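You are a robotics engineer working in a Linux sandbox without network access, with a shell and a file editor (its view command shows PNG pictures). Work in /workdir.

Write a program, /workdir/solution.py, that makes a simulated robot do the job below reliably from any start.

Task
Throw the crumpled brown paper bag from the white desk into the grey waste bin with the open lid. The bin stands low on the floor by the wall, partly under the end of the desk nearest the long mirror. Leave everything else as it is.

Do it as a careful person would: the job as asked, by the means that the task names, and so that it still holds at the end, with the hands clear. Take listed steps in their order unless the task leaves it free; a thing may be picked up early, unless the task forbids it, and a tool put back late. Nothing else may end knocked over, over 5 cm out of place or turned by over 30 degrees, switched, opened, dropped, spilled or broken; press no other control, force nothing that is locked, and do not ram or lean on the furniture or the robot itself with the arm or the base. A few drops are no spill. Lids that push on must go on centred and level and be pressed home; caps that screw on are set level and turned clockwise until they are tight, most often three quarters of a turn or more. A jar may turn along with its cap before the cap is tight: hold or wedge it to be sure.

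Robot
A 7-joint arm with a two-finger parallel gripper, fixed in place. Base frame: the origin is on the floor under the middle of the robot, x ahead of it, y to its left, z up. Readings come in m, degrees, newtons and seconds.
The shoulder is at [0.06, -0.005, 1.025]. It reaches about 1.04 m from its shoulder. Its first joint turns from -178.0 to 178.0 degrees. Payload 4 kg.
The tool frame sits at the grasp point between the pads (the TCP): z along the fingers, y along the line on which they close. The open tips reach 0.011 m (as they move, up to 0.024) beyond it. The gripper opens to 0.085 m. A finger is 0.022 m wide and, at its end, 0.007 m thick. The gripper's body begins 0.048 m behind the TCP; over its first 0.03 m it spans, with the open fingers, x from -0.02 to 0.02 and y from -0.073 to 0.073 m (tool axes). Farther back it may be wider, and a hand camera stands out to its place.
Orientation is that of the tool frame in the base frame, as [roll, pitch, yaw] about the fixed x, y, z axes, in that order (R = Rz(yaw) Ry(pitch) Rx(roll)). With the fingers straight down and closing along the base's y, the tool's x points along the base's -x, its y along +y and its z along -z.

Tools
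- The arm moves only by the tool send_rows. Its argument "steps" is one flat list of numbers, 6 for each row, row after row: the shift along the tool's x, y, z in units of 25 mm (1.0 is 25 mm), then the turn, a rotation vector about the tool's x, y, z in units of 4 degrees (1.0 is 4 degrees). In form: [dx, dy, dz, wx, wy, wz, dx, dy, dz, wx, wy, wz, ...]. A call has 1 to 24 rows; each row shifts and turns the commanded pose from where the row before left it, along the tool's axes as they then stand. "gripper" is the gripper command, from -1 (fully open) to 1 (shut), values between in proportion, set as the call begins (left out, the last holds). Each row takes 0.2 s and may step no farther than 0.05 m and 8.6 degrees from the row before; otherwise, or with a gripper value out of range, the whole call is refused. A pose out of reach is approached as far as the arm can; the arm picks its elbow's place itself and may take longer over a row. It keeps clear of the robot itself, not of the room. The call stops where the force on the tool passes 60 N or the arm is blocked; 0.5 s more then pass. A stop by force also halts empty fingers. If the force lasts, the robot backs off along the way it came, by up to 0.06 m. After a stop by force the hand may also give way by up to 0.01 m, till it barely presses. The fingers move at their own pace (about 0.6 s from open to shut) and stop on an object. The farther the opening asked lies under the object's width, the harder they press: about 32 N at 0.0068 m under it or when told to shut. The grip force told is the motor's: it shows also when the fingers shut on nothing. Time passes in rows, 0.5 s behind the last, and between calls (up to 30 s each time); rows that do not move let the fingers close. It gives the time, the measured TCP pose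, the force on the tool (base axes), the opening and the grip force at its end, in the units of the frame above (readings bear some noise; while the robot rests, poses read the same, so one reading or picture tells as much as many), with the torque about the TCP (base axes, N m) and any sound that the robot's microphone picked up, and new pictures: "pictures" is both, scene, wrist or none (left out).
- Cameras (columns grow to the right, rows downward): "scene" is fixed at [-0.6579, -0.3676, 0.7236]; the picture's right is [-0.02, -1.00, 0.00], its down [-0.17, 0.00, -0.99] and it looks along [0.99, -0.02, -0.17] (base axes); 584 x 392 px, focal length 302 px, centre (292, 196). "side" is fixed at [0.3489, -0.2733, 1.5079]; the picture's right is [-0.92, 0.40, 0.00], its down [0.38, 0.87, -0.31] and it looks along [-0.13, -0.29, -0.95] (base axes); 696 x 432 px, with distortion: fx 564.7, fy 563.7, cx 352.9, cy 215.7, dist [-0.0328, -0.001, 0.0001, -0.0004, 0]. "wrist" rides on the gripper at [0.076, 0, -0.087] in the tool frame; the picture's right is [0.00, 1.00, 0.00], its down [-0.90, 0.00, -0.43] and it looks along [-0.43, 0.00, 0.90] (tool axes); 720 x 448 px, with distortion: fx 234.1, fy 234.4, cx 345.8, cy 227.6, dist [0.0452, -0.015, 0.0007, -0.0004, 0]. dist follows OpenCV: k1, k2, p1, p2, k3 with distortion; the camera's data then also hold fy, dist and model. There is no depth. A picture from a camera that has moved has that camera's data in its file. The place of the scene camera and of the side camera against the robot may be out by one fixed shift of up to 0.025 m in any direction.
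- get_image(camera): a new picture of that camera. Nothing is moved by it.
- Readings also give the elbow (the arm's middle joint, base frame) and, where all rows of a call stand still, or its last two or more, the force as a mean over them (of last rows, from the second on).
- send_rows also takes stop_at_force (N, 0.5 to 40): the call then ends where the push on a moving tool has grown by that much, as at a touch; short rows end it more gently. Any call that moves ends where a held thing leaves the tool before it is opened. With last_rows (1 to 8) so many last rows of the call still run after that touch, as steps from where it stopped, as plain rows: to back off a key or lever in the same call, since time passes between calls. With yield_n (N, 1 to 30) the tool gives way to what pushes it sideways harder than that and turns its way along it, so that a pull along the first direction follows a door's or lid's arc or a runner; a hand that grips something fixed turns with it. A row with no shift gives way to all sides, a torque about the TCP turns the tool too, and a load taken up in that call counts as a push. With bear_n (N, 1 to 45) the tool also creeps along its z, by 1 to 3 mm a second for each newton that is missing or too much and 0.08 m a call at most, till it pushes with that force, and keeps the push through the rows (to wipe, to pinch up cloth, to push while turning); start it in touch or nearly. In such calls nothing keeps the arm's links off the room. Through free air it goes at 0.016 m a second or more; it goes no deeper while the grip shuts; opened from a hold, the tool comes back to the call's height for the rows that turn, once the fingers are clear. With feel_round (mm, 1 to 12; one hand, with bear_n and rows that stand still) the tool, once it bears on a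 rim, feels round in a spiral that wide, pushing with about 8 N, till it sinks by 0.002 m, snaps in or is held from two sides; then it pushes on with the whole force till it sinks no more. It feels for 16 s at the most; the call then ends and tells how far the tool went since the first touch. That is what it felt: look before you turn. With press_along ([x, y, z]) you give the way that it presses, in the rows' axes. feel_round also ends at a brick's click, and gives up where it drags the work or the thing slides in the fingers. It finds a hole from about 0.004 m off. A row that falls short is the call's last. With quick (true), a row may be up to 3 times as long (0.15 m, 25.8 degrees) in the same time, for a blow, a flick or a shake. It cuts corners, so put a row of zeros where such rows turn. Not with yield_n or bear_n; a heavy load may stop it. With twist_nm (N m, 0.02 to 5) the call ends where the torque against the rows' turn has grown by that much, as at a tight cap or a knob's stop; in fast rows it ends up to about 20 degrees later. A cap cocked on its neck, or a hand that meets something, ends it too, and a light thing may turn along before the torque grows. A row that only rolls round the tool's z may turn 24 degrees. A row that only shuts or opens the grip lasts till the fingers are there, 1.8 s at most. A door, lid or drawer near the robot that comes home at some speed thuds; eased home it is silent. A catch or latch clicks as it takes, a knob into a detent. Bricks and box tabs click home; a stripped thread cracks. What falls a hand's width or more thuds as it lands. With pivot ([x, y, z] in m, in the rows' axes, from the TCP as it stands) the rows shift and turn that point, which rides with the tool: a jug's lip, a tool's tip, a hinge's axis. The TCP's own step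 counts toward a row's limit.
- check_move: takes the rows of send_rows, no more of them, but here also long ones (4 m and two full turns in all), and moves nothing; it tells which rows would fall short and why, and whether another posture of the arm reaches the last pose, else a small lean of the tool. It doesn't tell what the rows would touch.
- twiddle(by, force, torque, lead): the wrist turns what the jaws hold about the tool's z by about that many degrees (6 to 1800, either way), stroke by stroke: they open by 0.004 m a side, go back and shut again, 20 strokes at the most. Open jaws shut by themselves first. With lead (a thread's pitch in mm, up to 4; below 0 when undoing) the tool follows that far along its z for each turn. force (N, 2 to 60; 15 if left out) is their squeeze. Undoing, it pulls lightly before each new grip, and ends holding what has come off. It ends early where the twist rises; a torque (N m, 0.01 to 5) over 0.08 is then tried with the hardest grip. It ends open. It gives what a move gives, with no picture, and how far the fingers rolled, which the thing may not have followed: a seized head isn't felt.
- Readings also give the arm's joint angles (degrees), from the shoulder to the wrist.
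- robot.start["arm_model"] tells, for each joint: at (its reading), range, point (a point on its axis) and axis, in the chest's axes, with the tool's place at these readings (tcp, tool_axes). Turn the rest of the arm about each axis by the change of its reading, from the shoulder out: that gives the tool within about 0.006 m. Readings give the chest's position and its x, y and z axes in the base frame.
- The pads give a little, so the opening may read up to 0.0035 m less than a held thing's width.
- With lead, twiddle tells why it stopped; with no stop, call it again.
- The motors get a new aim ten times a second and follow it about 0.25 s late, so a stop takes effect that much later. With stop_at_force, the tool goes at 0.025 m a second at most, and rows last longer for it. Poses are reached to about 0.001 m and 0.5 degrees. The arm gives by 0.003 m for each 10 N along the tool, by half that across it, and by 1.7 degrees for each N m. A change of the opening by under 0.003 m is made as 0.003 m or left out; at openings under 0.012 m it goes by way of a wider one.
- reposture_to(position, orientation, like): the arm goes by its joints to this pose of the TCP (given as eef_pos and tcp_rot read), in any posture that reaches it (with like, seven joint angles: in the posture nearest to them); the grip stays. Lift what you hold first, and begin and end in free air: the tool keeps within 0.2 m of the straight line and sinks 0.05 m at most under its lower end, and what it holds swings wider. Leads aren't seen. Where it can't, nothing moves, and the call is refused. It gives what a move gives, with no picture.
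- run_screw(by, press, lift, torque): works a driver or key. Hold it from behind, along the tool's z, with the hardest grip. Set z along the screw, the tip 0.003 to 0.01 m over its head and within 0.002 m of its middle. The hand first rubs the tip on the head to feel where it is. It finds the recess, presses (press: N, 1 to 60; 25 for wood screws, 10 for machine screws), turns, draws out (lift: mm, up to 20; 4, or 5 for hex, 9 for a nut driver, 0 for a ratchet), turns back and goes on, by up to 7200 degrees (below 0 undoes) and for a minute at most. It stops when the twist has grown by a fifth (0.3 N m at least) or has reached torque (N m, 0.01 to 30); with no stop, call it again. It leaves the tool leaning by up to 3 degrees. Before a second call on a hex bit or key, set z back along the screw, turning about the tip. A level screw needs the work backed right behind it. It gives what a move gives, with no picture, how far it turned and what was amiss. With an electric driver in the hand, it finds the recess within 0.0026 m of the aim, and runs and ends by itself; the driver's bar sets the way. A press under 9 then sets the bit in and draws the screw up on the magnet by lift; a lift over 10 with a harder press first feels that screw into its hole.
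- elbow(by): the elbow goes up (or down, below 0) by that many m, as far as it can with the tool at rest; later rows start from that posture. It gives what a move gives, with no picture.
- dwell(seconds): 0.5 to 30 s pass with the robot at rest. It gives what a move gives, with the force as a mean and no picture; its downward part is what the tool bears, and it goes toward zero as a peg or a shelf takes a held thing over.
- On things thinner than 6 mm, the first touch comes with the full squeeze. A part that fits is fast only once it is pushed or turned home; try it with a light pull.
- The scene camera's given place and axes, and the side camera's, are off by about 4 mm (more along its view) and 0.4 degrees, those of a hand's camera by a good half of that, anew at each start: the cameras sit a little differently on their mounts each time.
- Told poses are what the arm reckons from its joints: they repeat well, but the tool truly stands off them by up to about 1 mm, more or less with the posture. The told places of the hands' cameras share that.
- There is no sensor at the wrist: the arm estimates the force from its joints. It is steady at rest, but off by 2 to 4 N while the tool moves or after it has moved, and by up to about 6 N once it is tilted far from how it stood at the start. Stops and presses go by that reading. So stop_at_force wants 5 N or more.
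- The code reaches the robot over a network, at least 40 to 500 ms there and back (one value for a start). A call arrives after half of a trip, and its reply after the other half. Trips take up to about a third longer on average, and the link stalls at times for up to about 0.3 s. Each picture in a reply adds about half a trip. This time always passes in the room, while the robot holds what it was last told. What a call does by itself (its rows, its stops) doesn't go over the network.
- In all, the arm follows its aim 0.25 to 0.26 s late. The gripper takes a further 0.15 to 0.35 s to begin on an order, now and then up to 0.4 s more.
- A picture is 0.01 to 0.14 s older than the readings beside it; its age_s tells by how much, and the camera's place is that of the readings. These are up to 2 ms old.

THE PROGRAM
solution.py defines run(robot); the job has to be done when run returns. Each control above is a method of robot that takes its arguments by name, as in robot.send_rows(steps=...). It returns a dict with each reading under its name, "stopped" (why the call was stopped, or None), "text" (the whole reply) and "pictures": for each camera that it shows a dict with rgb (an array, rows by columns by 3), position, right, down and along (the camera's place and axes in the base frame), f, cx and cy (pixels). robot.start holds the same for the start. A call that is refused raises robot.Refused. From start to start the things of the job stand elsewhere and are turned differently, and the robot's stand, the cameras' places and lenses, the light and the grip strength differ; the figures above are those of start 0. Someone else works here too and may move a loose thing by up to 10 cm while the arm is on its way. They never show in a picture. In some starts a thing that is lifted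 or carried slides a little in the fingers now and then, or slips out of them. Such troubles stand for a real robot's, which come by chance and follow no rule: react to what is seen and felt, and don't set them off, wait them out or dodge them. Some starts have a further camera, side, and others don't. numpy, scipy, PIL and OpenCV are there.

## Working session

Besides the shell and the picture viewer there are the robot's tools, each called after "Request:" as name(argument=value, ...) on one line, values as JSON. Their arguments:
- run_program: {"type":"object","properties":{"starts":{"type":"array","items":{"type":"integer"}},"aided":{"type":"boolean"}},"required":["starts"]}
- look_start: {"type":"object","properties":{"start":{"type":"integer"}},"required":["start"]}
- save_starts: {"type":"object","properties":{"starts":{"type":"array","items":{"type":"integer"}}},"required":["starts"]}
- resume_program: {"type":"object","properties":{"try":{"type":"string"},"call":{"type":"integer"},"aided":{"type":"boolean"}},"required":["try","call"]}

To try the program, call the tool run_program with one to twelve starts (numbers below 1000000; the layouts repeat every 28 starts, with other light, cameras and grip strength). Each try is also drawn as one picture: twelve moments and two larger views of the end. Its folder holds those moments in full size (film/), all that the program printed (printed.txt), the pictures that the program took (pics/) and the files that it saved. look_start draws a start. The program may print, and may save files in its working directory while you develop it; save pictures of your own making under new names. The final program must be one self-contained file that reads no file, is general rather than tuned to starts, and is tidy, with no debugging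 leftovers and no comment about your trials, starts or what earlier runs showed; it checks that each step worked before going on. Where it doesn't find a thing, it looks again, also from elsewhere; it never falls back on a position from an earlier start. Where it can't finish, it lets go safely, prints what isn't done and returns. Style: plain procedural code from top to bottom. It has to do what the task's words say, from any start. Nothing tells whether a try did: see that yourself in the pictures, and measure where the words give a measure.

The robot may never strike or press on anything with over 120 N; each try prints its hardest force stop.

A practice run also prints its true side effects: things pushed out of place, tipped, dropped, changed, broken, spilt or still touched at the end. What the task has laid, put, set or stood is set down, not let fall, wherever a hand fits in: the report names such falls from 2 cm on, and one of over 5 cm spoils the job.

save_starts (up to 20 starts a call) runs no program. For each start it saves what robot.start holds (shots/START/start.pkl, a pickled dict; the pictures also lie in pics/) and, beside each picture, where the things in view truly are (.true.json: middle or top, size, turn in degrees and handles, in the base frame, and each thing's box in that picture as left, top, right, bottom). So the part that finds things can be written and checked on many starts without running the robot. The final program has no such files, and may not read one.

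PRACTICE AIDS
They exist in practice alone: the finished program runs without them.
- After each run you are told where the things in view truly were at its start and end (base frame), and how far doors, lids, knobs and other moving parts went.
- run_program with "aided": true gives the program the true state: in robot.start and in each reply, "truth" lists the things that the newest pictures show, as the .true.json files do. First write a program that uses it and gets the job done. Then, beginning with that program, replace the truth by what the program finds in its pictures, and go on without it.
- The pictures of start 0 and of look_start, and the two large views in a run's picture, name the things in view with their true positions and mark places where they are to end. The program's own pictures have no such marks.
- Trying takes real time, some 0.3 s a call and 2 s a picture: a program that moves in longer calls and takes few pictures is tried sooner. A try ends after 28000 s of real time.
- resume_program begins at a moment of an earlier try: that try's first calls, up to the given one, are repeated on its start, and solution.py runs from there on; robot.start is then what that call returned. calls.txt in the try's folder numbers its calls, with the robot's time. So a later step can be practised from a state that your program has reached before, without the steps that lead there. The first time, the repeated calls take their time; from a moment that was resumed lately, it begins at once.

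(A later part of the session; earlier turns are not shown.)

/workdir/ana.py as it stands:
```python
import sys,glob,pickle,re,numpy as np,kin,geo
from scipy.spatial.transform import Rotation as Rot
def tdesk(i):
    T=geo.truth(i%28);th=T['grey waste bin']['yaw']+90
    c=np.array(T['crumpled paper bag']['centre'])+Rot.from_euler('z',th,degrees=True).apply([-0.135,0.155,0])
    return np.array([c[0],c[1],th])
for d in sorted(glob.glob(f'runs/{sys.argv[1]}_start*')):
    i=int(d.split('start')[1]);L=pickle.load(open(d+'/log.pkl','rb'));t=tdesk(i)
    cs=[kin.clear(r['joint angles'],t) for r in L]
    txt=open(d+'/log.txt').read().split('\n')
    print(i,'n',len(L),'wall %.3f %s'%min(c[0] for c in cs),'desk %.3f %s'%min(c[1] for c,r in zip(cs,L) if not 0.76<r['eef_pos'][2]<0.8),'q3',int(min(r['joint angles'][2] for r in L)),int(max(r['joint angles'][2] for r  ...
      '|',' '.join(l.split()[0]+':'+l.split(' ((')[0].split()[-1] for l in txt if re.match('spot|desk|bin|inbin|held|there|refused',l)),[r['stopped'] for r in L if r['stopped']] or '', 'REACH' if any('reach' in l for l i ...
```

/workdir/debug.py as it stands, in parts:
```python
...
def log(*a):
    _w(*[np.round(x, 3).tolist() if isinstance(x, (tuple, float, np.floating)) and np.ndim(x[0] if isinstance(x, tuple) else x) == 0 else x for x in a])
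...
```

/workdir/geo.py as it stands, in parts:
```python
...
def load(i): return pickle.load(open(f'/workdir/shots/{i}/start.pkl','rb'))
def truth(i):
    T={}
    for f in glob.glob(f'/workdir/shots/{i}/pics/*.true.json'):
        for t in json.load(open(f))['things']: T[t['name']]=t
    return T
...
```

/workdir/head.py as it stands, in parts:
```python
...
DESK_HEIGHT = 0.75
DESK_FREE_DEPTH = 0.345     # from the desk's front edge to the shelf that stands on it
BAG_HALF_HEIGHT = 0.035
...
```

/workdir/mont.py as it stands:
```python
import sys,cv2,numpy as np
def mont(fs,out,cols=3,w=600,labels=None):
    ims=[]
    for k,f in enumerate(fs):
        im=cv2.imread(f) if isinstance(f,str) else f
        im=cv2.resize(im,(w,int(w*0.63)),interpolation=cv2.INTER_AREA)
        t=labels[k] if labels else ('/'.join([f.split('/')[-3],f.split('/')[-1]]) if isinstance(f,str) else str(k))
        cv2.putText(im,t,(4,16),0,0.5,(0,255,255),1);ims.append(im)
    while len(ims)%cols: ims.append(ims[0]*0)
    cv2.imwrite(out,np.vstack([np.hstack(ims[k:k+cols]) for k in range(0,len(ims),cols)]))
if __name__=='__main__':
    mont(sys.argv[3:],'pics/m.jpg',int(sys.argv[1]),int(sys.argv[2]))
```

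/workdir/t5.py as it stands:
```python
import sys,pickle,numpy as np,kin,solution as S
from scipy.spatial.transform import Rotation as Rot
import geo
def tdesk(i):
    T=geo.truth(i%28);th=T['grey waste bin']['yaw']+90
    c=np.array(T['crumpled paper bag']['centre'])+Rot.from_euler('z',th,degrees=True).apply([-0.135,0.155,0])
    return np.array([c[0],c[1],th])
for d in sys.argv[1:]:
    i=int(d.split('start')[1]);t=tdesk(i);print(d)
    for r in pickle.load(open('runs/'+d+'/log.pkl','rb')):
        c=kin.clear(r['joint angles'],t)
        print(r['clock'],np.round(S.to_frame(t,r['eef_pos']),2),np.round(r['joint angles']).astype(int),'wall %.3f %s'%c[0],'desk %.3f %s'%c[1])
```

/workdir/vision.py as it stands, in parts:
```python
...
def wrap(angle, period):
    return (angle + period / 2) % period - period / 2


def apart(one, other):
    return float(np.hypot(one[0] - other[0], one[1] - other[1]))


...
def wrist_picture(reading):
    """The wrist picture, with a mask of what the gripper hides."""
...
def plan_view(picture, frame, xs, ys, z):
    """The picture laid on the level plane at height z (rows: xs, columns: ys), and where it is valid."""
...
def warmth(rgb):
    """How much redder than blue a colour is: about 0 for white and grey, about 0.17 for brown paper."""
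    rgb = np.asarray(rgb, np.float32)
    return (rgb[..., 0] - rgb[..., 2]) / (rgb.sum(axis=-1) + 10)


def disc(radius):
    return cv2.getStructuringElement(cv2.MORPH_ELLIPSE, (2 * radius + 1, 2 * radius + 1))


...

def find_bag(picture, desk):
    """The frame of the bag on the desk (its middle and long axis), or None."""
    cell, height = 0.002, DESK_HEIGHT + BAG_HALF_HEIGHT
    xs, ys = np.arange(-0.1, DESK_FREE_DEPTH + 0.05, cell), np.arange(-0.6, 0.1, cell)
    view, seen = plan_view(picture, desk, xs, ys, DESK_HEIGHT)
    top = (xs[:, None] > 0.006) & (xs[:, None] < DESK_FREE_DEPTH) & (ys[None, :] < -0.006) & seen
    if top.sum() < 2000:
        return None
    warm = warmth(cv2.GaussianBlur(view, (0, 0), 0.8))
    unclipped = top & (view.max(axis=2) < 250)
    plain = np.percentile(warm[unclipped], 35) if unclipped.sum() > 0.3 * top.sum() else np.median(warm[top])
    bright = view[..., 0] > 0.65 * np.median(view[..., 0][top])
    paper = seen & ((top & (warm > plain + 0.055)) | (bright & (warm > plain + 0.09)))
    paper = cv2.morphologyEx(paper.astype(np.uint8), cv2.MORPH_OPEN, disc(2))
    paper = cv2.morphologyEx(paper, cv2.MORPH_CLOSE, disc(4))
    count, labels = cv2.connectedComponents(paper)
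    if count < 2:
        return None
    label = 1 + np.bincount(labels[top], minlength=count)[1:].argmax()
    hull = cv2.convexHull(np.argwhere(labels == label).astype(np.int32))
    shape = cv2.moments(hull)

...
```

Request:
run_program(starts=[200,201,202,203,204,205,206,207,208,209,210,211])

```text
start 200: the program ran to its end; ended at 44 s after 15 calls; force stops 0; side effects: none; picture: runs/009_start200/film.png
truly, at the start (base frame, m): crumpled paper bag middle [0.398, -0.659, 0.783]; grey waste bin top [0.5, -0.501, 0.009], turned -90.0 degrees
truly, at the end (base frame, m): crumpled paper bag middle [0.481, -0.483, 0.039]; grey waste bin top [0.5, -0.501, 0.009], turned -90.0 degrees; black ballpoint pen middle [0.647, -0.57, 0.968], turned -90.0 degrees; orange pencil middle [0.652, -0.553, 0.995], turned -90.0 degrees; pen cup middle [0.67, -0.573, 0.954], turned -90.0 degrees; blue ballpoint pen middle [0.648, -0.584, 0.974], turned -90.0 degrees; yellow highlighter middle [0.67, -0.557, 0.979], turned -90.0 degrees; green game counter middle [0.612, -0.628, 0.95], turned -128.0 degrees; pink game counter middle [0.629, -0.627, 0.924], turned -83.0 degrees; red game counter middle [0.62, -0.636, 0.914], turned -89.0 degrees; orange game counter middle [0.633, -0.629, 0.907], turned -90.0 degrees; pink game counter middle [0.622, -0.629, 0.938], turned -82.0 degrees; yellow game counter middle [0.617, -0.64, 0.93], turned -88.0 degrees; yellow game counter middle [0.634, -0.623, 0.946], turned -82.0 degrees; green game counter middle [0.64, -0.626, 0.934], turned -83.0 degrees; orange game counter middle [0.643, -0.632, 0.918], turned -87.0 degrees
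truly, parts that move: bin lid turns from 0 (shut) to 92 (open) degrees: 92 at the start, 92 to 92 on the way, 92 at the end; bin button slides from 0 (shut) to 5 (open) mm: -0 at the start, -0 to -0 on the way, -0 at the end
Done: the bag lies in the bin.

start 201: the program ran to its end; ended at 43 s after 15 calls; force stops 0; side effects: none; picture: runs/009_start201/film.png
truly, at the start (base frame, m): crumpled paper bag middle [0.348, -0.659, 0.783]; grey waste bin top [0.393, -0.501, 0.009], turned -90.0 degrees; orange pencil middle [0.602, -0.553, 0.995], turned -90.0 degrees; black ballpoint pen middle [0.597, -0.57, 0.968], turned -90.0 degrees; blue ballpoint pen middle [0.598, -0.584, 0.974], turned -90.0 degrees; green game counter middle [0.562, -0.628, 0.95], turned -128.0 degrees; pen cup middle [0.62, -0.573, 0.954], turned -90.0 degrees; green highlighter middle [0.633, -0.565, 0.974], turned -90.0 degrees; pink game counter middle [0.572, -0.629, 0.938], turned -82.0 degrees; black ballpoint pen middle [0.614, -0.597, 0.979], turned -90.0 degrees; pink game counter middle [0.579, -0.627, 0.924], turned -83.0 degrees; yellow game counter middle [0.567, -0.64, 0.93], turned -88.0 degrees; red game counter middle [0.57, -0.636, 0.914], turned -89.0 degrees; green game counter middle [0.59, -0.626, 0.934], turned -83.0 degrees; purple game counter middle [0.566, -0.647, 0.943], turned -77.0 degrees; orange game counter middle [0.583, -0.629, 0.907], turned -90.0 degrees
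truly, at the end (base frame, m): crumpled paper bag middle [0.399, -0.477, 0.039]; grey waste bin top [0.393, -0.501, 0.009], turned -90.0 degrees; black ballpoint pen middle [0.597, -0.57, 0.968], turned -90.0 degrees; green game counter middle [0.562, -0.628, 0.95], turned -128.0 degrees; orange pencil middle [0.602, -0.553, 0.995], turned -90.0 degrees; red game counter middle [0.57, -0.636, 0.914], turned -89.0 degrees; pink game counter middle [0.572, -0.629, 0.938], turned -82.0 degrees; pink game counter middle [0.579, -0.627, 0.924], turned -83.0 degrees; blue ballpoint pen middle [0.598, -0.584, 0.974], turned -90.0 degrees; orange game counter middle [0.583, -0.629, 0.907], turned -90.0 degrees; yellow game counter middle [0.567, -0.64, 0.93], turned -88.0 degrees; pen cup middle [0.62, -0.573, 0.954], turned -90.0 degrees; green game counter middle [0.59, -0.626, 0.934], turned -83.0 degrees; purple game counter middle [0.566, -0.647, 0.943], turned -77.0 degrees; yellow game counter middle [0.572, -0.652, 0.919], turned -89.0 degrees; black ballpoint pen middle [0.586, -0.638, 0.788], turned -91.0 degrees
truly, parts that move: bin lid turns from 0 (shut) to 92 (open) degrees: 92 at the start, 92 to 92 on the way, 92 at the end; bin button slides from 0 (shut) to 5 (open) mm: -0 at the start, -0 to -0 on the way, -0 at the end
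Done: the bag lies in the bin.

start 202: the program ran to its end; ended at 39 s after 15 calls; force stops 0; side effects: none; picture: runs/009_start202/film.png
truly, at the start (base frame, m): crumpled paper bag middle [0.348, -0.659, 0.783]; grey waste bin top [0.462, -0.501, 0.009], turned -90.0 degrees; orange pencil middle [0.602, -0.553, 0.995], turned -90.0 degrees; black ballpoint pen middle [0.597, -0.57, 0.968], turned -90.0 degrees; green game counter middle [0.562, -0.628, 0.95], turned -128.0 degrees; blue ballpoint pen middle [0.598, -0.584, 0.974], turned -90.0 degrees; pink game counter middle [0.572, -0.629, 0.938], turned -82.0 degrees; yellow highlighter middle [0.62, -0.557, 0.979], turned -90.0 degrees; yellow game counter middle [0.567, -0.64, 0.93], turned -88.0 degrees; purple game counter middle [0.566, -0.647, 0.943], turned -77.0 degrees; yellow game counter middle [0.584, -0.623, 0.946], turned -82.0 degrees; pink game counter middle [0.579, -0.627, 0.924], turned -83.0 degrees; red game counter middle [0.57, -0.636, 0.914], turned -89.0 degrees
truly, at the end (base frame, m): crumpled paper bag middle [0.455, -0.48, 0.042]; grey waste bin top [0.462, -0.501, 0.009], turned -90.0 degrees; black ballpoint pen middle [0.597, -0.57, 0.968], turned -90.0 degrees; orange pencil middle [0.602, -0.553, 0.995], turned -90.0 degrees; pen cup middle [0.62, -0.573, 0.954], turned -90.0 degrees; blue ballpoint pen middle [0.598, -0.584, 0.974], turned -90.0 degrees; yellow highlighter middle [0.62, -0.557, 0.979], turned -90.0 degrees; green game counter middle [0.562, -0.628, 0.95], turned -128.0 degrees; pink game counter middle [0.579, -0.627, 0.924], turned -83.0 degrees; orange game counter middle [0.583, -0.629, 0.907], turned -90.0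 degrees; red game counter middle [0.57, -0.636, 0.914], turned -89.0 degrees; pink game counter middle [0.572, -0.629, 0.938], turned -82.0 degrees; yellow game counter middle [0.584, -0.623, 0.946], turned -82.0 degrees; yellow game counter middle [0.567, -0.64, 0.93], turned -88.0 degrees; green highlighter middle [0.633, -0.565, 0.974], turned -90.0 degrees; green game counter middle [0.59, -0.626, 0.934], turned -83.0 degrees
truly, parts that move: bin lid turns from 0 (shut) to 92 (open) degrees: 92 at the start, 92 to 92 on the way, 92 at the end; bin button slides from 0 (shut) to 5 (open) mm: -0 at the start, -0 to -0 on the way, -0 at the end
Done: the bag lies in the bin.

start 203: the program ran to its end; ended at 43 s after 15 calls; force stops 0; side effects: none; picture: runs/009_start203/film.png
truly, at the start (base frame, m): crumpled paper bag middle [0.348, -0.659, 0.783]; grey waste bin top [0.437, -0.501, 0.009], turned -90.0 degrees
truly, at the end (base frame, m): crumpled paper bag middle [0.407, -0.48, 0.039]; grey waste bin top [0.437, -0.502, 0.009], turned -90.0 degrees; black ballpoint pen middle [0.597, -0.57, 0.968], turned -90.0 degrees; orange pencil middle [0.602, -0.553, 0.995], turned -90.0 degrees; blue ballpoint pen middle [0.598, -0.584, 0.974], turned -90.0 degrees; green game counter middle [0.562, -0.628, 0.95], turned -128.0 degrees; pen cup middle [0.62, -0.573, 0.954], turned -90.0 degrees; pink game counter middle [0.579, -0.627, 0.924], turned -83.0 degrees; yellow highlighter middle [0.62, -0.557, 0.979], turned -90.0 degrees; red game counter middle [0.57, -0.636, 0.914], turned -89.0 degrees; pink game counter middle [0.572, -0.629, 0.938], turned -82.0 degrees; orange game counter middle [0.583, -0.629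, 0.907], turned -90.0 degrees; yellow game counter middle [0.567, -0.64, 0.93], turned -88.0 degrees; yellow game counter middle [0.584, -0.623, 0.946], turned -82.0 degrees; green game counter middle [0.59, -0.626, 0.934], turned -83.0 degrees; orange game counter middle [0.593, -0.632, 0.918], turned -87.0 degrees
truly, parts that move: bin lid turns from 0 (shut) to 92 (open) degrees: 92 at the start, 92 to 92 on the way, 92 at the end; bin button slides from 0 (shut) to 5 (open) mm: -0 at the start, -0 to -0 on the way, -0 at the end
Done: the bag lies in the bin.

start 204: the program ran to its end; ended at 53 s after 15 calls; force stops 0; side effects: none; picture: runs/009_start204/film.png
truly, at the start (base frame, m): crumpled paper bag middle [0.783, -0.078, 0.783]; grey waste bin top [0.678, 0.041, 0.009], turned -45.0 degrees; orange pencil middle [0.887, 0.176, 0.995], turned -45.0 degrees; black ballpoint pen middle [0.895, 0.161, 0.968], turned -45.0 degrees; green game counter middle [0.913, 0.095, 0.95], turned -83.0 degrees; blue ballpoint pen middle [0.907, 0.152, 0.974], turned -45.0 degrees; pink game counter middle [0.92, 0.101, 0.938], turned -37.0 degrees; yellow game counter middle [0.924, 0.09, 0.93], turned -43.0 degrees; purple game counter middle [0.929, 0.085, 0.943], turned -32.0 degrees; red game counter middle [0.924, 0.095, 0.914], turned -44.0 degrees; pink game counter middle [0.924, 0.107, 0.924], turned -38.0 degrees; yellow game counter middle [0.925, 0.114, 0.946], turned -37.0 degrees; yellow highlighter middle [0.903, 0.187, 0.979], turned -45.0 degrees; orange game counter middle [0.928, 0.109, 0.907], turned -45.0 degrees; pen cup middle [0.914, 0.175, 0.954], turned -45.0 degrees; green game counter middle [0.931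, 0.117, 0.934], turned -38.0 degrees
truly, at the end (base frame, m): crumpled paper bag middle [0.684, 0.017, 0.04]; grey waste bin top [0.678, 0.041, 0.009], turned -45.0 degrees; black ballpoint pen middle [0.895, 0.161, 0.968], turned -45.0 degrees; green game counter middle [0.913, 0.095, 0.95], turned -83.0 degrees; red game counter middle [0.924, 0.095, 0.914], turned -44.0 degrees; pink game counter middle [0.92, 0.101, 0.938], turned -37.0 degrees; orange pencil middle [0.887, 0.176, 0.995], turned -45.0 degrees; pink game counter middle [0.924, 0.107, 0.924], turned -38.0 degrees; yellow game counter middle [0.924, 0.09, 0.93], turned -43.0 degrees; orange game counter middle [0.928, 0.109, 0.907], turned -45.0 degrees; blue ballpoint pen middle [0.907, 0.152, 0.974], turned -45.0 degrees; yellow game counter middle [0.925, 0.114, 0.946], turned -37.0 degrees; purple game counter middle [0.929, 0.085, 0.943], turned -32.0 degrees; pen cup middle [0.914, 0.175, 0.954], turned -45.0 degrees; green game counter middle [0.931, 0.117, 0.934], turned -38.0 degrees; yellow highlighter middle [0.903, 0.187, 0.979], turned -45.0 degrees
truly, parts that move: bin lid turns from 0 (shut) to 92 (open) degrees: 92 at the start, 92 to 92 on the way, 92 at the end; bin button slides from 0 (shut) to 5 (open) mm: -0 at the start, -0 to -0 on the way, -0 at the end
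Done: the bag lies in the bin.

start 205: the program ran to its end; ended at 46 s after 15 calls; force stops 0; side effects: none; picture: runs/009_start205/film.png
truly, at the start (base frame, m): crumpled paper bag middle [0.348, -0.659, 0.783]; grey waste bin top [0.427, -0.501, 0.009], turned -90.0 degrees; orange pencil middle [0.602, -0.553, 0.995], turned -90.0 degrees; black ballpoint pen middle [0.597, -0.57, 0.968], turned -90.0 degrees; yellow highlighter middle [0.621, -0.557, 0.979], turned -90.0 degrees; blue ballpoint pen middle [0.598, -0.584, 0.974], turned -90.0 degrees; green highlighter middle [0.634, -0.564, 0.974], turned -90.0 degrees; pen cup middle [0.62, -0.573, 0.954], turned -90.0 degrees; green game counter middle [0.562, -0.628, 0.95], turned -128.0 degrees; black ballpoint pen middle [0.614, -0.597, 0.979], turned -90.0 degrees; pink game counter middle [0.572, -0.629, 0.938], turned -82.0 degrees; yellow game counter middle [0.584, -0.623, 0.946], turned -82.0 degrees; yellow pencil middle [0.645, -0.579, 0.986], turned -90.0 degrees; white ballpoint pen middle [0.632, -0.595, 0.978], turned -90.0 degrees; pink game counter middle [0.579, -0.627, 0.924], turned -83.0 degrees; yellow game counter middle [0.567, -0.64, 0.93], turned -88.0 degrees
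truly, at the end (base frame, m): crumpled paper bag middle [0.443, -0.54, 0.041]; grey waste bin top [0.427, -0.501, 0.009], turned -90.0 degrees; black ballpoint pen middle [0.597, -0.57, 0.968], turned -90.0 degrees; orange pencil middle [0.602, -0.553, 0.995], turned -90.0 degrees; green game counter middle [0.562, -0.628, 0.95], turned -128.0 degrees; blue ballpoint pen middle [0.598, -0.584, 0.974], turned -90.0 degrees; red game counter middle [0.57, -0.636, 0.914], turned -89.0 degrees; pen cup middle [0.62, -0.573, 0.954], turned -90.0 degrees; pink game counter middle [0.579, -0.627, 0.924], turned -83.0 degrees; pink game counter middle [0.572, -0.629, 0.938], turned -82.0 degrees; orange game counter middle [0.583, -0.629, 0.907], turned -90.0 degrees; yellow highlighter middle [0.621, -0.557, 0.979], turned -90.0 degrees; yellow game counter middle [0.567, -0.64, 0.93], turned -88.0 degrees; yellow game counter middle [0.584, -0.623, 0.946], turned -82.0 degrees; green game counter middle [0.59, -0.626, 0.934], turned -83.0 degrees; orange game counter middle [0.594, -0.632, 0.918], turned -87.0 degrees
truly, parts that move: bin lid turns from 0 (shut) to 92 (open) degrees: 92 at the start, 92 to 92 on the way, 92 at the end; bin button slides from 0 (shut) to 5 (open) mm: -0 at the start, -0 to -0 on the way, -0 at the end
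Done: the bag lies in the bin.

start 206: the program ran to its end; ended at 43 s after 15 calls; force stops 0; side effects: none; picture: runs/009_start206/film.png
truly, at the start (base frame, m): crumpled paper bag middle [0.298, -0.659, 0.783]; grey waste bin top [0.337, -0.501, 0.009], turned -90.0 degrees; orange pencil middle [0.552, -0.553, 0.995], turned -90.0 degrees; black ballpoint pen middle [0.547, -0.57, 0.968], turned -90.0 degrees; yellow highlighter middle [0.571, -0.557, 0.979], turned -90.0 degrees; blue ballpoint pen middle [0.548, -0.584, 0.974], turned -90.0 degrees; pen cup middle [0.57, -0.573, 0.954], turned -90.0 degrees
truly, at the end (base frame, m): crumpled paper bag middle [0.339, -0.483, 0.039]; grey waste bin top [0.337, -0.501, 0.009], turned -90.0 degrees; black ballpoint pen middle [0.547, -0.57, 0.968], turned -90.0 degrees; green game counter middle [0.512, -0.628, 0.95], turned -128.0 degrees; orange pencil middle [0.552, -0.553, 0.995], turned -90.0 degrees; red game counter middle [0.52, -0.636, 0.914], turned -89.0 degrees; pink game counter middle [0.522, -0.629, 0.938], turned -82.0 degrees; pink game counter middle [0.529, -0.627, 0.924], turned -83.0 degrees; blue ballpoint pen middle [0.548, -0.584, 0.974], turned -90.0 degrees; orange game counter middle [0.533, -0.629, 0.907], turned -90.0 degrees; yellow game counter middle [0.517, -0.64, 0.93], turned -88.0 degrees; pen cup middle [0.57, -0.573, 0.954], turned -90.0 degrees; yellow game counter middle [0.534, -0.623, 0.946], turned -82.0 degrees; yellow highlighter middle [0.571, -0.557, 0.979], turned -90.0 degrees; purple game counter middle [0.517, -0.647, 0.943], turned -77.0 degrees; yellow game counter middle [0.523, -0.652, 0.919], turned -89.0 degrees
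truly, parts that move: bin lid turns from 0 (shut) to 92 (open) degrees: 92 at the start, 92 to 92 on the way, 92 at the end; bin button slides from 0 (shut) to 5 (open) mm: -0 at the start, -0 to -0 on the way, -0 at the end
Done: the bag lies in the bin.

start 207: the program ran to its end; ended at 44 s after 15 calls; force stops 0; side effects: none; picture: runs/009_start207/film.png
truly, at the start (base frame, m): crumpled paper bag middle [0.298, -0.659, 0.783]; grey waste bin top [0.406, -0.501, 0.009], turned -90.0 degrees
truly, at the end (base frame, m): crumpled paper bag middle [0.419, -0.468, 0.046]; grey waste bin top [0.406, -0.501, 0.009], turned -90.0 degrees; black ballpoint pen middle [0.547, -0.57, 0.968], turned -90.0 degrees; orange pencil middle [0.552, -0.553, 0.995], turned -90.0 degrees; pen cup middle [0.57, -0.573, 0.954], turned -90.0 degrees; blue ballpoint pen middle [0.548, -0.584, 0.974], turned -90.0 degrees; yellow highlighter middle [0.57, -0.557, 0.979], turned -90.0 degrees; green game counter middle [0.512, -0.628, 0.95], turned -128.0 degrees; pink game counter middle [0.529, -0.627, 0.924], turned -83.0 degrees; orange game counter middle [0.533, -0.629, 0.907], turned -90.0 degrees; red game counter middle [0.52, -0.636, 0.914], turned -89.0 degrees; pink game counter middle [0.522, -0.629, 0.938], turned -82.0 degrees; yellow game counter middle [0.534, -0.623, 0.946], turned -82.0 degrees; yellow game counter middle [0.517, -0.64, 0.93], turned -88.0 degrees; green game counter middle [0.54, -0.626, 0.934], turned -83.0 degrees; orange game counter middle [0.543, -0.632, 0.918], turned -87.0 degrees
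truly, parts that move: lower pink drawer slides from 0 (shut) to 90 (open) mm: 0 at the start, 0 to 0 on the way, 0 at the end; bin lid turns from 0 (shut) to 92 (open) degrees: 92 at the start, 92 to 92 on the way, 92 at the end; bin button slides from 0 (shut) to 5 (open) mm: -0 at the start, -0 to -0 on the way, -0 at the end
Done: the bag lies in the bin.

start 208: the program ran to its end; ended at 43 s after 15 calls; force stops 0; side effects: none; picture: runs/009_start208/film.png
truly, at the start (base frame, m): crumpled paper bag middle [0.398, -0.659, 0.783]; grey waste bin top [0.511, -0.501, 0.009], turned -90.0 degrees
truly, at the end (base frame, m): crumpled paper bag middle [0.532, -0.508, 0.042]; grey waste bin top [0.511, -0.501, 0.009], turned -90.0 degrees; black ballpoint pen middle [0.647, -0.57, 0.968], turned -90.0 degrees; orange pencil middle [0.652, -0.553, 0.995], turned -90.0 degrees; pen cup middle [0.67, -0.573, 0.954], turned -90.0 degrees; blue ballpoint pen middle [0.648, -0.584, 0.974], turned -90.0 degrees; green game counter middle [0.612, -0.628, 0.95], turned -128.0 degrees; pink game counter middle [0.629, -0.627, 0.924], turned -83.0 degrees; orange game counter middle [0.633, -0.629, 0.907], turned -90.0 degrees; red game counter middle [0.62, -0.636, 0.914], turned -89.0 degrees; pink game counter middle [0.622, -0.629, 0.938], turned -82.0 degrees; yellow game counter middle [0.634, -0.623, 0.946], turned -82.0 degrees; yellow game counter middle [0.617, -0.64, 0.93], turned -88.0 degrees; green highlighter middle [0.683, -0.565, 0.974], turned -90.0 degrees; green game counter middle [0.64, -0.626, 0.934], turned -83.0 degrees; orange game counter middle [0.643, -0.632, 0.918], turned -87.0 degrees
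truly, parts that move: lower pink drawer slides from 0 (shut) to 90 (open) mm: 0 at the start, 0 to 0 on the way, 0 at the end; upper pink drawer slides from 0 (shut) to 90 (open) mm: 0 at the start, 0 to 0 on the way, 0 at the end; bin lid turns from 0 (shut) to 92 (open) degrees: 92 at the start, 92 to 92 on the way, 92 at the end; bin button slides from 0 (shut) to 5 (open) mm: -0 at the start, -0 to -0 on the way, -0 at the end
Done: the bag lies in the bin.

start 209: the program ran to its end; ended at 48 s after 15 calls; force stops 0; side effects: none; picture: runs/009_start209/film.png
truly, at the start (base frame, m): crumpled paper bag middle [0.398, -0.659, 0.783]
truly, at the end (base frame, m): crumpled paper bag middle [0.531, -0.532, 0.046]; grey waste bin top [0.509, -0.501, 0.009], turned -90.0 degrees; black ballpoint pen middle [0.647, -0.57, 0.968], turned -90.0 degrees; orange pencil middle [0.652, -0.553, 0.995], turned -90.0 degrees; pen cup middle [0.67, -0.573, 0.954], turned -90.0 degrees; blue ballpoint pen middle [0.648, -0.584, 0.974], turned -90.0 degrees; yellow highlighter middle [0.671, -0.557, 0.979], turned -90.0 degrees; green game counter middle [0.612, -0.628, 0.95], turned -128.0 degrees; pink game counter middle [0.629, -0.627, 0.924], turned -83.0 degrees; orange game counter middle [0.633, -0.629, 0.907], turned -90.0 degrees; red game counter middle [0.62, -0.636, 0.914], turned -89.0 degrees; pink game counter middle [0.622, -0.629, 0.938], turned -82.0 degrees; yellow game counter middle [0.634, -0.623, 0.946], turned -82.0 degrees; yellow game counter middle [0.617, -0.64, 0.93], turned -88.0 degrees; green game counter middle [0.64, -0.626, 0.934], turned -83.0 degrees; green highlighter middle [0.684, -0.564, 0.974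], turned -90.0 degrees
truly, parts that move: bin lid turns from 0 (shut) to 92 (open) degrees: 92 at the start, 92 to 92 on the way, 92 at the end; bin button slides from 0 (shut) to 5 (open) mm: -0 at the start, -0 to -0 on the way, -0 at the end
Done: the bag lies in the bin.

start 210: the program ran to its end; ended at 43 s after 15 calls; force stops 0; side effects: none; picture: runs/009_start210/film.png
truly, at the start (base frame, m): crumpled paper bag middle [0.348, -0.659, 0.783]; grey waste bin top [0.467, -0.501, 0.009], turned -90.0 degrees
truly, at the end (base frame, m): crumpled paper bag middle [0.476, -0.542, 0.045]; grey waste bin top [0.467, -0.501, 0.009], turned -90.0 degrees; black ballpoint pen middle [0.597, -0.57, 0.968], turned -90.0 degrees; orange pencil middle [0.602, -0.553, 0.995], turned -90.0 degrees; pen cup middle [0.62, -0.573, 0.954], turned -90.0 degrees; yellow highlighter middle [0.62, -0.557, 0.979], turned -90.0 degrees; blue ballpoint pen middle [0.598, -0.584, 0.974], turned -90.0 degrees; green game counter middle [0.562, -0.628, 0.95], turned -128.0 degrees; pink game counter middle [0.579, -0.627, 0.924], turned -83.0 degrees; orange game counter middle [0.583, -0.629, 0.907], turned -90.0 degrees; red game counter middle [0.57, -0.636, 0.914], turned -89.0 degrees; pink game counter middle [0.572, -0.629, 0.938], turned -82.0 degrees; yellow game counter middle [0.584, -0.623, 0.946], turned -82.0 degrees; green highlighter middle [0.633, -0.565, 0.974], turned -90.0 degrees; yellow game counter middle [0.567, -0.64, 0.93], turned -88.0 degrees; green game counter middle [0.59, -0.626, 0.934], turned -83.0 degrees
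truly, parts that move: lower pink drawer slides from 0 (shut) to 90 (open) mm: 0 at the start, 0 to 0 on the way, 0 at the end; upper pink drawer slides from 0 (shut) to 90 (open) mm: 0 at the start, 0 to 0 on the way, 0 at the end; bin lid turns from 0 (shut) to 92 (open) degrees: 92 at the start, 92 to 92 on the way, 92 at the end; bin button slides from 0 (shut) to 5 (open) mm: -0 at the start, -0 to -0 on the way, -0 at the end
Done: the bag lies in the bin.

start 211: the program ran to its end; ended at 39 s after 15 calls; force stops 0; side effects: none; picture: runs/009_start211/film.png
truly, at the start (base frame, m): crumpled paper bag middle [0.348, -0.659, 0.783]; grey waste bin top [0.364, -0.501, 0.009], turned -90.0 degrees
truly, at the end (base frame, m): crumpled paper bag middle [0.343, -0.534, 0.05]; grey waste bin top [0.364, -0.501, 0.009], turned -90.0 degrees; black ballpoint pen middle [0.597, -0.57, 0.968], turned -90.0 degrees; red game counter middle [0.57, -0.636, 0.914], turned -89.0 degrees; orange pencil middle [0.602, -0.553, 0.995], turned -90.0 degrees; blue ballpoint pen middle [0.598, -0.584, 0.974], turned -90.0 degrees; pen cup middle [0.62, -0.573, 0.954], turned -90.0 degrees; yellow highlighter middle [0.621, -0.557, 0.979], turned -90.0 degrees; yellow game counter middle [0.573, -0.652, 0.919], turned -89.0 degrees; clear plastic cup middle [0.583, -0.641, 0.95], turned -90.0 degrees; black ballpoint pen middle [0.586, -0.638, 0.788], turned -91.0 degrees; purple game counter middle [0.583, -0.654, 0.907], turned -89.0 degrees; green highlighter middle [0.634, -0.564, 0.974], turned -90.0 degrees; black ballpoint pen middle [0.614, -0.597, 0.979], turned -90.0 degrees; red ballpoint pen middle [0.605, -0.635, 0.788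], turned -86.0 degrees; crayon box middle [0.591, -0.645, 0.769], turned -88.0 degrees
truly, parts that move: lower pink drawer slides from 0 (shut) to 90 (open) mm: 0 at the start, 0 to 0 on the way, 0 at the end; bin lid turns from 0 (shut) to 92 (open) degrees: 92 at the start, 92 to 92 on the way, 92 at the end; bin button slides from 0 (shut) to 5 (open) mm: -0 at the start, -0 to -0 on the way, -0 at the end
Done: the bag lies in the bin.
```

```bash
cd /workdir && python3 ana.py 009; for d in runs/009_start*; do echo $d $(grep '^bag' $d/log.txt | cut -c5- | tr -d ' ' | tr '\n' ' ') op $(grep '  t ' $d/log.txt | sed 's/.*op //' | awk '$1<0.06{printf "%.3f/%d ", $1,$2}'); done
```

```text
200 n 14 wall 0.078 box desk 0.066 hand q3 -4 8 Fmax 12 | spot:1.1 spot:1.245 desk:0.968 bin:0.645 held:True bin:0.556 bin:0.334 there:True inbin:0.009  
201 n 14 wall 0.111 box desk 0.072 hand q3 -4 5 Fmax 12 | spot:1.277 spot:1.261 desk:0.982 bin:0.624 held:True bin:0.635 bin:0.386 there:True inbin:0.012  
202 n 14 wall 0.068 box desk 0.073 hand q3 -6 6 Fmax 11 | spot:1.646 spot:1.252 desk:0.981 bin:0.624 held:True bin:0.56 bin:0.288 there:True inbin:0.012  
203 n 14 wall 0.083 box desk 0.077 hand q3 -5 6 Fmax 12 | spot:1.07 spot:1.346 desk:0.955 bin:0.642 held:True bin:0.6 bin:0.309 there:True inbin:0.01  
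204 n 14 wall 0.150 box desk 0.052 wrist q3 -1 16 Fmax 9 | spot:1.218 spot:1.253 desk:0.943 bin:0.639 held:True bin:0.615 bin:0.279 there:True inbin:0.012  
205 n 14 wall 0.088 box desk 0.078 hand q3 -4 6 Fmax 12 | spot:1.344 spot:1.35 desk:0.94 bin:0.669 held:True bin:0.571 bin:0.234 there:True inbin:0.019  
206 n 14 wall 0.111 box desk 0.079 hand q3 -3 5 Fmax 10 | spot:1.227 spot:1.207 desk:0.867 bin:0.605 held:True bin:0.614 bin:0.34 there:True inbin:0.012  
207 n 14 wall 0.064 box desk 0.078 hand q3 -6 6 Fmax 13 | spot:1.249 spot:1.37 desk:0.952 bin:0.651 held:True bin:0.676 bin:0.371 there:True inbin:0.016  
208 n 14 wall 0.072 box desk 0.065 wrist q3 -4 7 Fmax 13 | spot:1.159 spot:1.281 desk:0.954 bin:0.673 held:True bin:0.564 bin:0.362 there:True inbin:0.014  
209 n 14 wall 0.075 box desk 0.064 wrist q3 -3 7 Fmax 10 | spot:1.078 spot:1.241 desk:0.95 bin:0.665 held:True bin:0.529 bin:0.32 there:True inbin:0.015  
210 n 14 wall 0.061 box desk 0.066 hand q3 -6 8 Fmax 10 | spot:0.785 spot:1.337 desk:0.956 bin:0.628 held:True bin:0.681 bin:0.376 there:True inbin:0.017  
211 n 14 wall 0.130 box desk 0.083 hand q3 -1 5 Fmax 10 | spot:1.5 spot:1.279 desk:0.897 bin:0.621 held:True bin:0.636 bin:0.35 there:True inbin:0.011  
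runs/009_start200 [0.395,-0.657,-4.17] [0.4,-0.661,1.073] [0.403,-0.66,1.565] op 0.015/36 0.014/31 0.014/30 0.014/29 0.014/30
runs/009_start201 [0.345,-0.664,-1.475] [0.338,-0.663,4.104] [0.344,-0.662,5.048] op 0.020/28 0.015/29 0.015/28 0.015/27 0.015/27
runs/009_start202 [0.346,-0.66,-3.056] [0.346,-0.658,2.478] [0.35,-0.658,3.224] op 0.031/20 0.021/20 0.016/23 0.016/23 0.016/23
runs/009_start203 [0.344,-0.658,-3.438] [0.347,-0.658,2.317] [0.35,-0.657,3.401] op 0.019/28 0.017/22 0.017/21 0.012/33 0.012/33
runs/009_start204 [0.777,-0.082,42.615] [0.785,-0.078,47.228] [0.787,-0.075,47.97] op 0.018/39 0.015/35 0.015/33 0.015/33 0.015/33
runs/009_start205 [0.346,-0.661,-6.759] [0.348,-0.658,2.147] [0.352,-0.658,2.66] op 0.025/24 0.018/25 0.018/22 0.018/23 0.018/22
runs/009_start206 [0.295,-0.659,-6.273] [0.297,-0.661,2.407] [0.3,-0.661,3.446] op 0.025/24 0.020/23 0.016/28 0.016/28 0.016/28
runs/009_start207 [0.297,-0.655,-6.059] [0.297,-0.657,2.788] [0.3,-0.657,3.929] op 0.030/19 0.018/24 0.017/20 0.016/20 0.016/20
runs/009_start208 [0.393,-0.66,-8.617] [0.393,-0.659,0.217] [0.397,-0.66,0.611] op 0.029/21 0.018/23 0.017/20 0.017/19 0.017/19
runs/009_start209 [0.396,-0.66,-5.591] [0.4,-0.662,0.823] [0.403,-0.662,1.67] op 0.017/35 0.015/29 0.015/28 0.015/27 0.015/28
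runs/009_start210 [0.343,-0.655,-5.631] [0.344,-0.66,2.137] [0.346,-0.66,3.218] op 0.018/32 0.013/32 0.013/31 0.013/30 0.013/30
runs/009_start211 [0.322,-0.634,21.466] [0.345,-0.658,4.489] [0.342,-0.659,4.867] op 0.037/16 0.024/17 0.019/17 0.019/16 0.019/16
```

```bash
cd /workdir && python3 t5.py 009_start210 | cut -c1-110; ls runs/009_start211/pics | grep png | tr '\n' ' '; python3 mont.py 3 600 $(ls runs/009_start211/pics/*wrist.png | sed -n 3,8p)
```

```text
009_start210
7.7 [0.01 0.2  1.  ] [ -62    8   -1  108    0   65 -118] wall 0.158 box desk 0.318 fing
11.7 [0.08 0.1  1.  ] [ -60   17    1   96    0   57 -119] wall 0.168 box desk 0.233 box
14.7 [ 0.13 -0.14  0.92] [ -65   59    6   34   -6   82 -117] wall 0.182 elbow desk 0.139 box
16.0 [ 0.13 -0.15  0.87] [ -65   61    5   38   -5   75 -109] wall 0.183 elbow desk 0.136 box
17.0 [ 0.13 -0.15  0.84] [ -65   61    5   43   -5   69 -108] wall 0.182 elbow desk 0.120 fing
20.4 [ 0.13 -0.16  0.79] [ -66   66    3   43   -4   64 -109] wall 0.188 elbow desk 0.065 fing
23.3 [ 0.13 -0.16  0.79] [ -66   65    3   44   -4   63 -108] wall 0.188 elbow desk 0.070 fing
25.2 [ 0.13 -0.15  0.84] [ -65   62    4   42   -4   70 -109] wall 0.184 elbow desk 0.120 fing
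27.9 [0.15 0.03 0.85] [ -53   36    4  128   -1  -29 -103] wall 0.134 box desk 0.124 fing
32.0 [0.23 0.01 0.49] [ -56   85   -6   86   -8  -22 -114] wall 0.118 wrist desk 0.070 hand
35.9 [0.25 0.   0.41] [ -55   96   -6   72   -9  -18 -113] wall 0.115 box desk 0.077 wrist
37.7 [0.25 0.   0.41] [ -55   96   -6   72   -9  -18 -113] wall 0.116 wrist desk 0.076 wrist
39.1 [0.26 0.01 0.47] [ -52   87   -3   80   -6  -17 -111] wall 0.098 box desk 0.066 hand
42.8 [0.23 0.09 0.87] [ -40   31    8  111  -16    9 -109] wall 0.061 box desk 0.122 fing
000_scene.png 000_side.png 000_wrist.png 002_wrist.png 003_wrist.png 005_wrist.png 006_wrist.png 009_wrist.png 010_wrist.png 012_wrist.png 013_wrist.png 014_wrist.png 017_wrist.png 019_wrist.png 
```

View /workdir/pics/m.jpg

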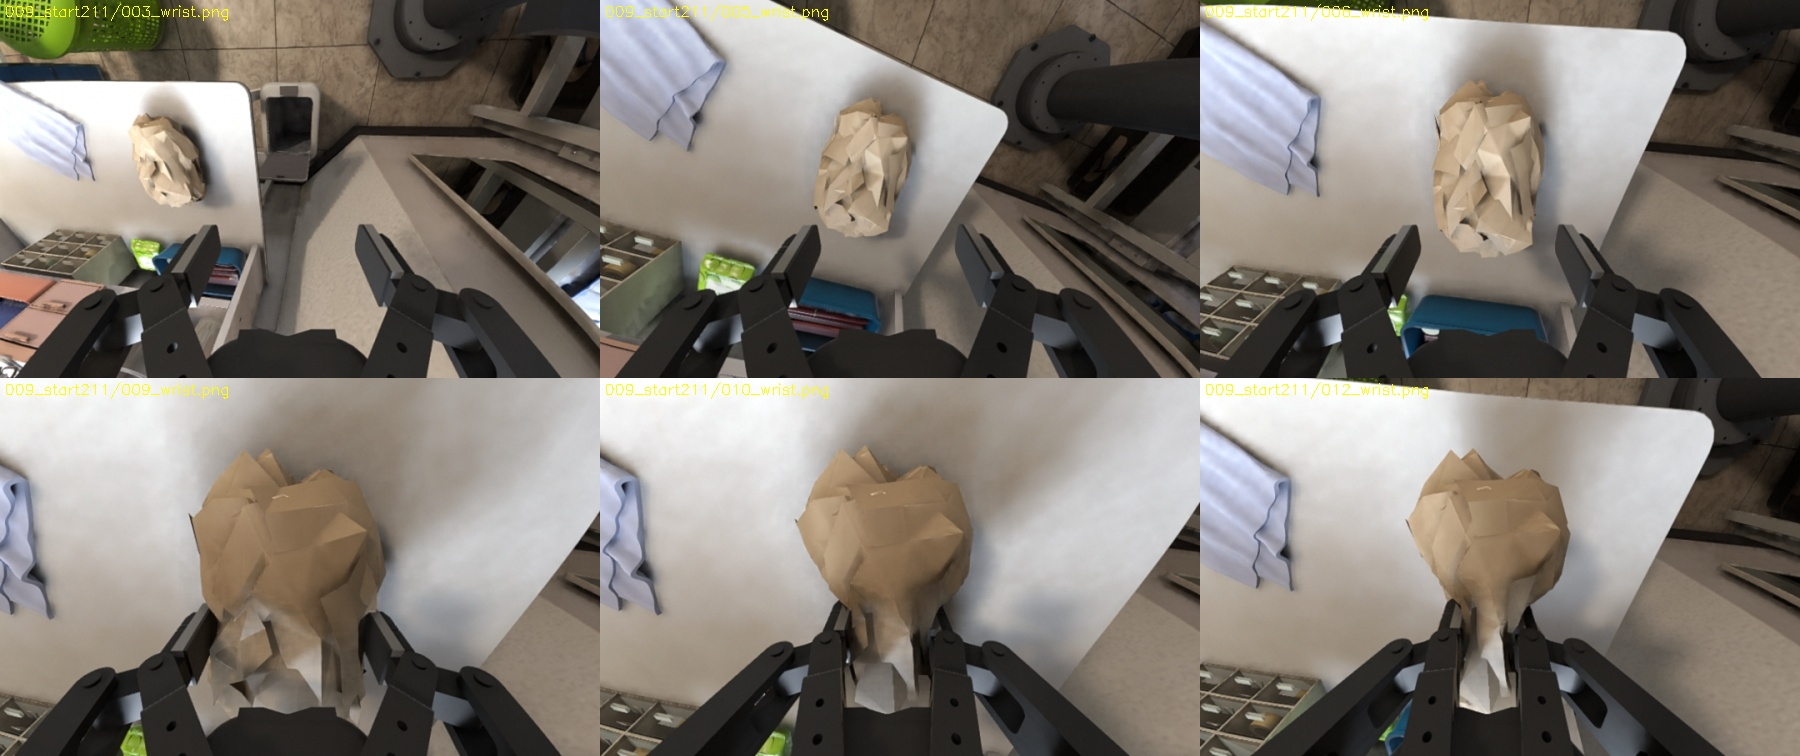

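```bash
cd /workdir && cat > t6.py <<'E'
import sys,glob,pickle,numpy as np,geo,cv2,importlib
from scipy.spatial.transform import Rotation as Rot
exec(open('head.py').read()+open(sys.argv[1]).read())
def tdesk(i):
    T=geo.truth(i%28);th=T['grey waste bin']['yaw']+90
    c=np.array(T['crumpled paper bag']['centre'])+Rot.from_euler('z',th,degrees=True).apply([-0.135,0.155,0])
    return np.array([c[0],c[1],th]),T['crumpled paper bag']['centre']
E=[];ims=[]
for d in sorted(glob.glob('runs/00[789]_start*')+glob.glob('runs/01*_start*')):
    try: L=pickle.load(open(d+'/log.pkl','rb'))
    except: continue
    i=int(d.split('start')[1]);t,b=tdesk(i)
    for k,r in enumerate(L):
        if r['opening']<0.07: break
        if 'wrist' in r.get('pictures',{}) and r['eef_pos'][2]>0.85:
            p=wrist_picture(r);f=find_bag(p,t)
            e=(np.nan,np.nan) if f is None else (1e3*apart(f,b),wrap(f[2]-t[2],180))
            E.append((r['eef_pos'][2],*e))
            if f is None or e[0]>12 or abs(e[1])>12: print(d,k,np.round(e,1))
            if d.endswith(tuple(sys.argv[2:]) or 'x') and len(ims)<12:
                xs,ys=np.arange(-0.1,0.395,0.002),np.arange(-0.6,0.1,0.002)
                v,s=plan_view(p,t,xs,ys,.75);w=warmth(cv2.GaussianBlur(v,(0,0),.8))
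                ims.append(np.vstack([v.astype(np.uint8)[...,::-1],cv2.applyColorMap(np.clip((w+.05)*255/.3,0,255).astype(np.uint8),cv2.COLORMAP_JET)]))
E=np.array(E)
for lo,hi in ((.85,.89),(.89,.95),(.95,2)):
    e=E[(E[:,0]>lo)&(E[:,0]<hi)];print(lo,len(e),np.nanmean(e[:,1]).round(1),np.nanmax(e[:,1]).round(1),np.nanmean(e[:,2]).round(1),np.nanstd(e[:,2]).round(1))
if ims: cv2.imwrite('pics/m.jpg',np.hstack(ims[:6]))
E
python3 t6.py vision.py 211 start208
```

```text
runs/007_start16 1 [16.1 12.9]
runs/008_start120 0 [nan nan]
runs/008_start120 1 [nan nan]
runs/008_start120 2 [nan nan]
runs/008_start129 5 [13.5  4.8]
runs/009_start211 1 [35.5 21.6]
0.85 26 3.5 6.6 3.1 1.1
0.89 26 3.3 10.2 2.4 1.0
0.95 41 6.9 35.5 -2.2 5.5
```

View /workdir/pics/m.jpg

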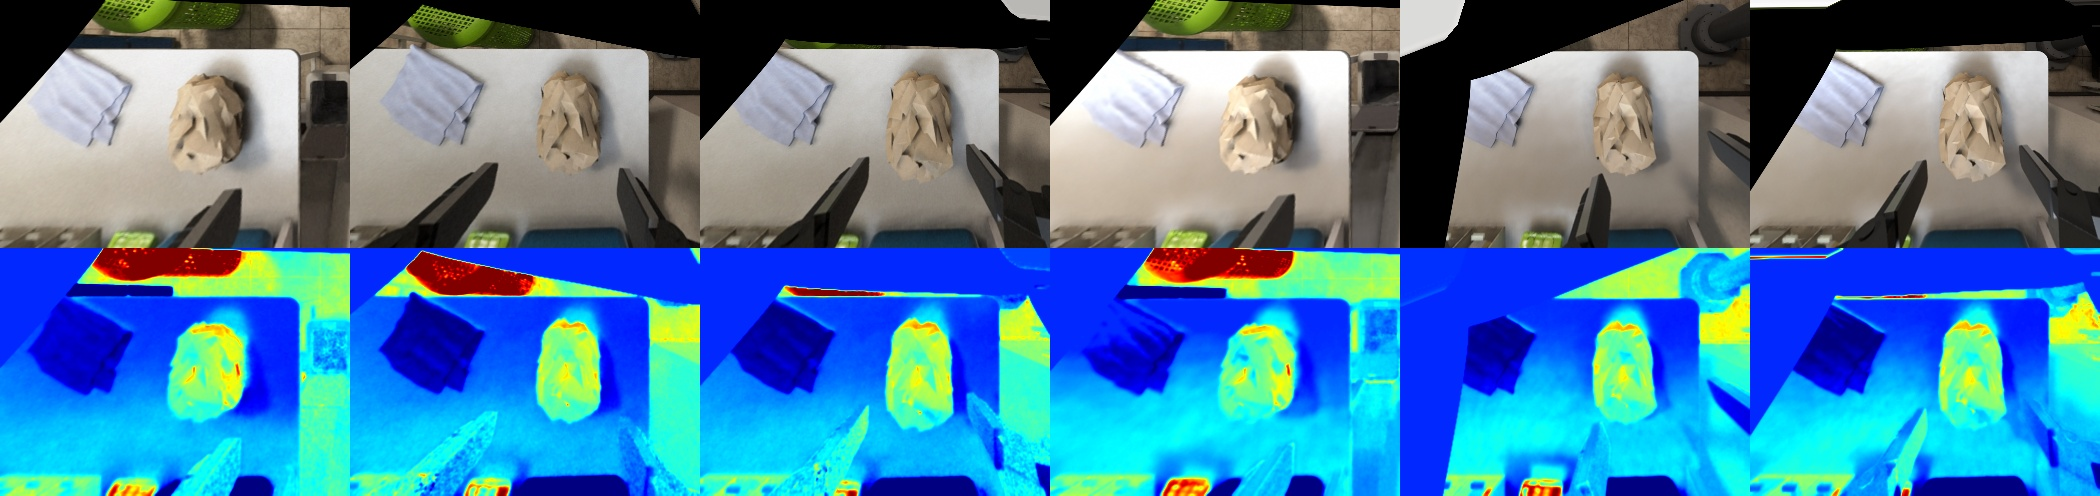

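```bash
cd /workdir && python3 - <<'E'
v=open('vision.py').read()
a=v.index("def find_bag(");b=v.index("    paper = cv2.morphologyEx(paper.astype(np.uint8), cv2.MORPH_OPEN, disc(2))")
new='''def paper_mask(view, top):
    """Where a plan view is warmer than the plain top under it, or a little warmer and creased."""
    warm = warmth(cv2.GaussianBlur(view, (0, 0), 0.8))
    light = np.log(view.mean(axis=2) + 8)
    creased = cv2.GaussianBlur(np.abs(light - cv2.GaussianBlur(light, (0, 0), 2)), (0, 0), 2) > 0.012
    rows, cols = np.indices(warm.shape) / 100
    terms = np.stack([np.ones_like(rows), rows, rows ** 2, cols], axis=-1)
    plain = top & ~creased if (top & ~creased).sum() > 0.3 * top.sum() else top
    extra = warm - np.median(warm[plain])
    for limit in (0.06, 0.04, 0.025, 0.015):
        near = plain & (np.abs(extra) < limit)
        extra = warm - terms @ np.linalg.lstsq(terms[near], warm[near], rcond=None)[0]
    bright = view[..., 0] > 0.65 * np.median(view[..., 0][top])
    DBG[:] = [extra, creased]
    return (top & (extra > np.where(creased, 0.03, 0.06))) | (bright & (extra > 0.09))


DBG = []
def find_bag(picture, desk):
    """The frame of the bag on the desk (its middle and long axis), or None."""
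    cell, height = 0.002, DESK_HEIGHT + BAG_HALF_HEIGHT
    xs, ys = np.arange(-0.1, DESK_FREE_DEPTH + 0.05, cell), np.arange(-0.6, 0.1, cell)
    view, seen = plan_view(picture, desk, xs, ys, DESK_HEIGHT)
    top = (xs[:, None] > 0.006) & (xs[:, None] < DESK_FREE_DEPTH) & (ys[None, :] < -0.006) & seen
    if top.sum() < 2000:
        return None
    paper = seen & paper_mask(view, top)
    DBG.append(paper)
'''
open('vision3.py','w').write(v[:a]+new+v[b:])
t=open('t6.py').read()
t=t.replace("cv2.applyColorMap(np.clip((w+.05)*255/.3,0,255).astype(np.uint8),cv2.COLORMAP_JET)]))","cv2.applyColorMap(np.clip((DBG[0]+.05)*255/.3,0,255).astype(np.uint8),cv2.COLORMAP_JET),np.dstack([DBG[1]*255,DBG[2]*255,DBG[2]*0]).astype(np.uint8)]))")
open('t7.py','w').write(t)
E
python3 t7.py vision3.py 211 start16
```

```text
runs/007_start16 1 [ 10.4 -12.9]
runs/007_start2 1 [ 14.6 -16.6]
runs/007_start24 1 [  5.5 -12.5]
runs/007_start36 1 [  8.8 -14.5]
runs/007_start58 1 [ 19.3 -18.5]
runs/007_start64 1 [  9.3 -14.5]
runs/008_start120 0 [nan nan]
runs/008_start120 1 [nan nan]
runs/008_start120 2 [nan nan]
runs/008_start124 1 [  9.4 -14.4]
runs/008_start124 2 [  9.1 -14.9]
runs/009_start200 1 [  9.6 -15.8]
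runs/009_start201 1 [  5.6 -13.4]
runs/009_start204 1 [ 18.1 -19.1]
runs/009_start205 1 [  5.1 -13.2]
runs/009_start206 1 [  7.6 -14.5]
runs/009_start207 1 [ 12.3 -15.6]
runs/009_start208 1 [ 10.6 -13.4]
runs/009_start209 1 [ 11.1 -17.1]
runs/009_start210 1 [ 13.1 -15.3]
runs/009_start211 1 [ 19.1 -15.8]
0.85 26 3.5 11.4 1.6 1.8
0.89 26 4.9 9.4 0.5 2.1
0.95 41 8.0 19.3 -10.4 5.0
```

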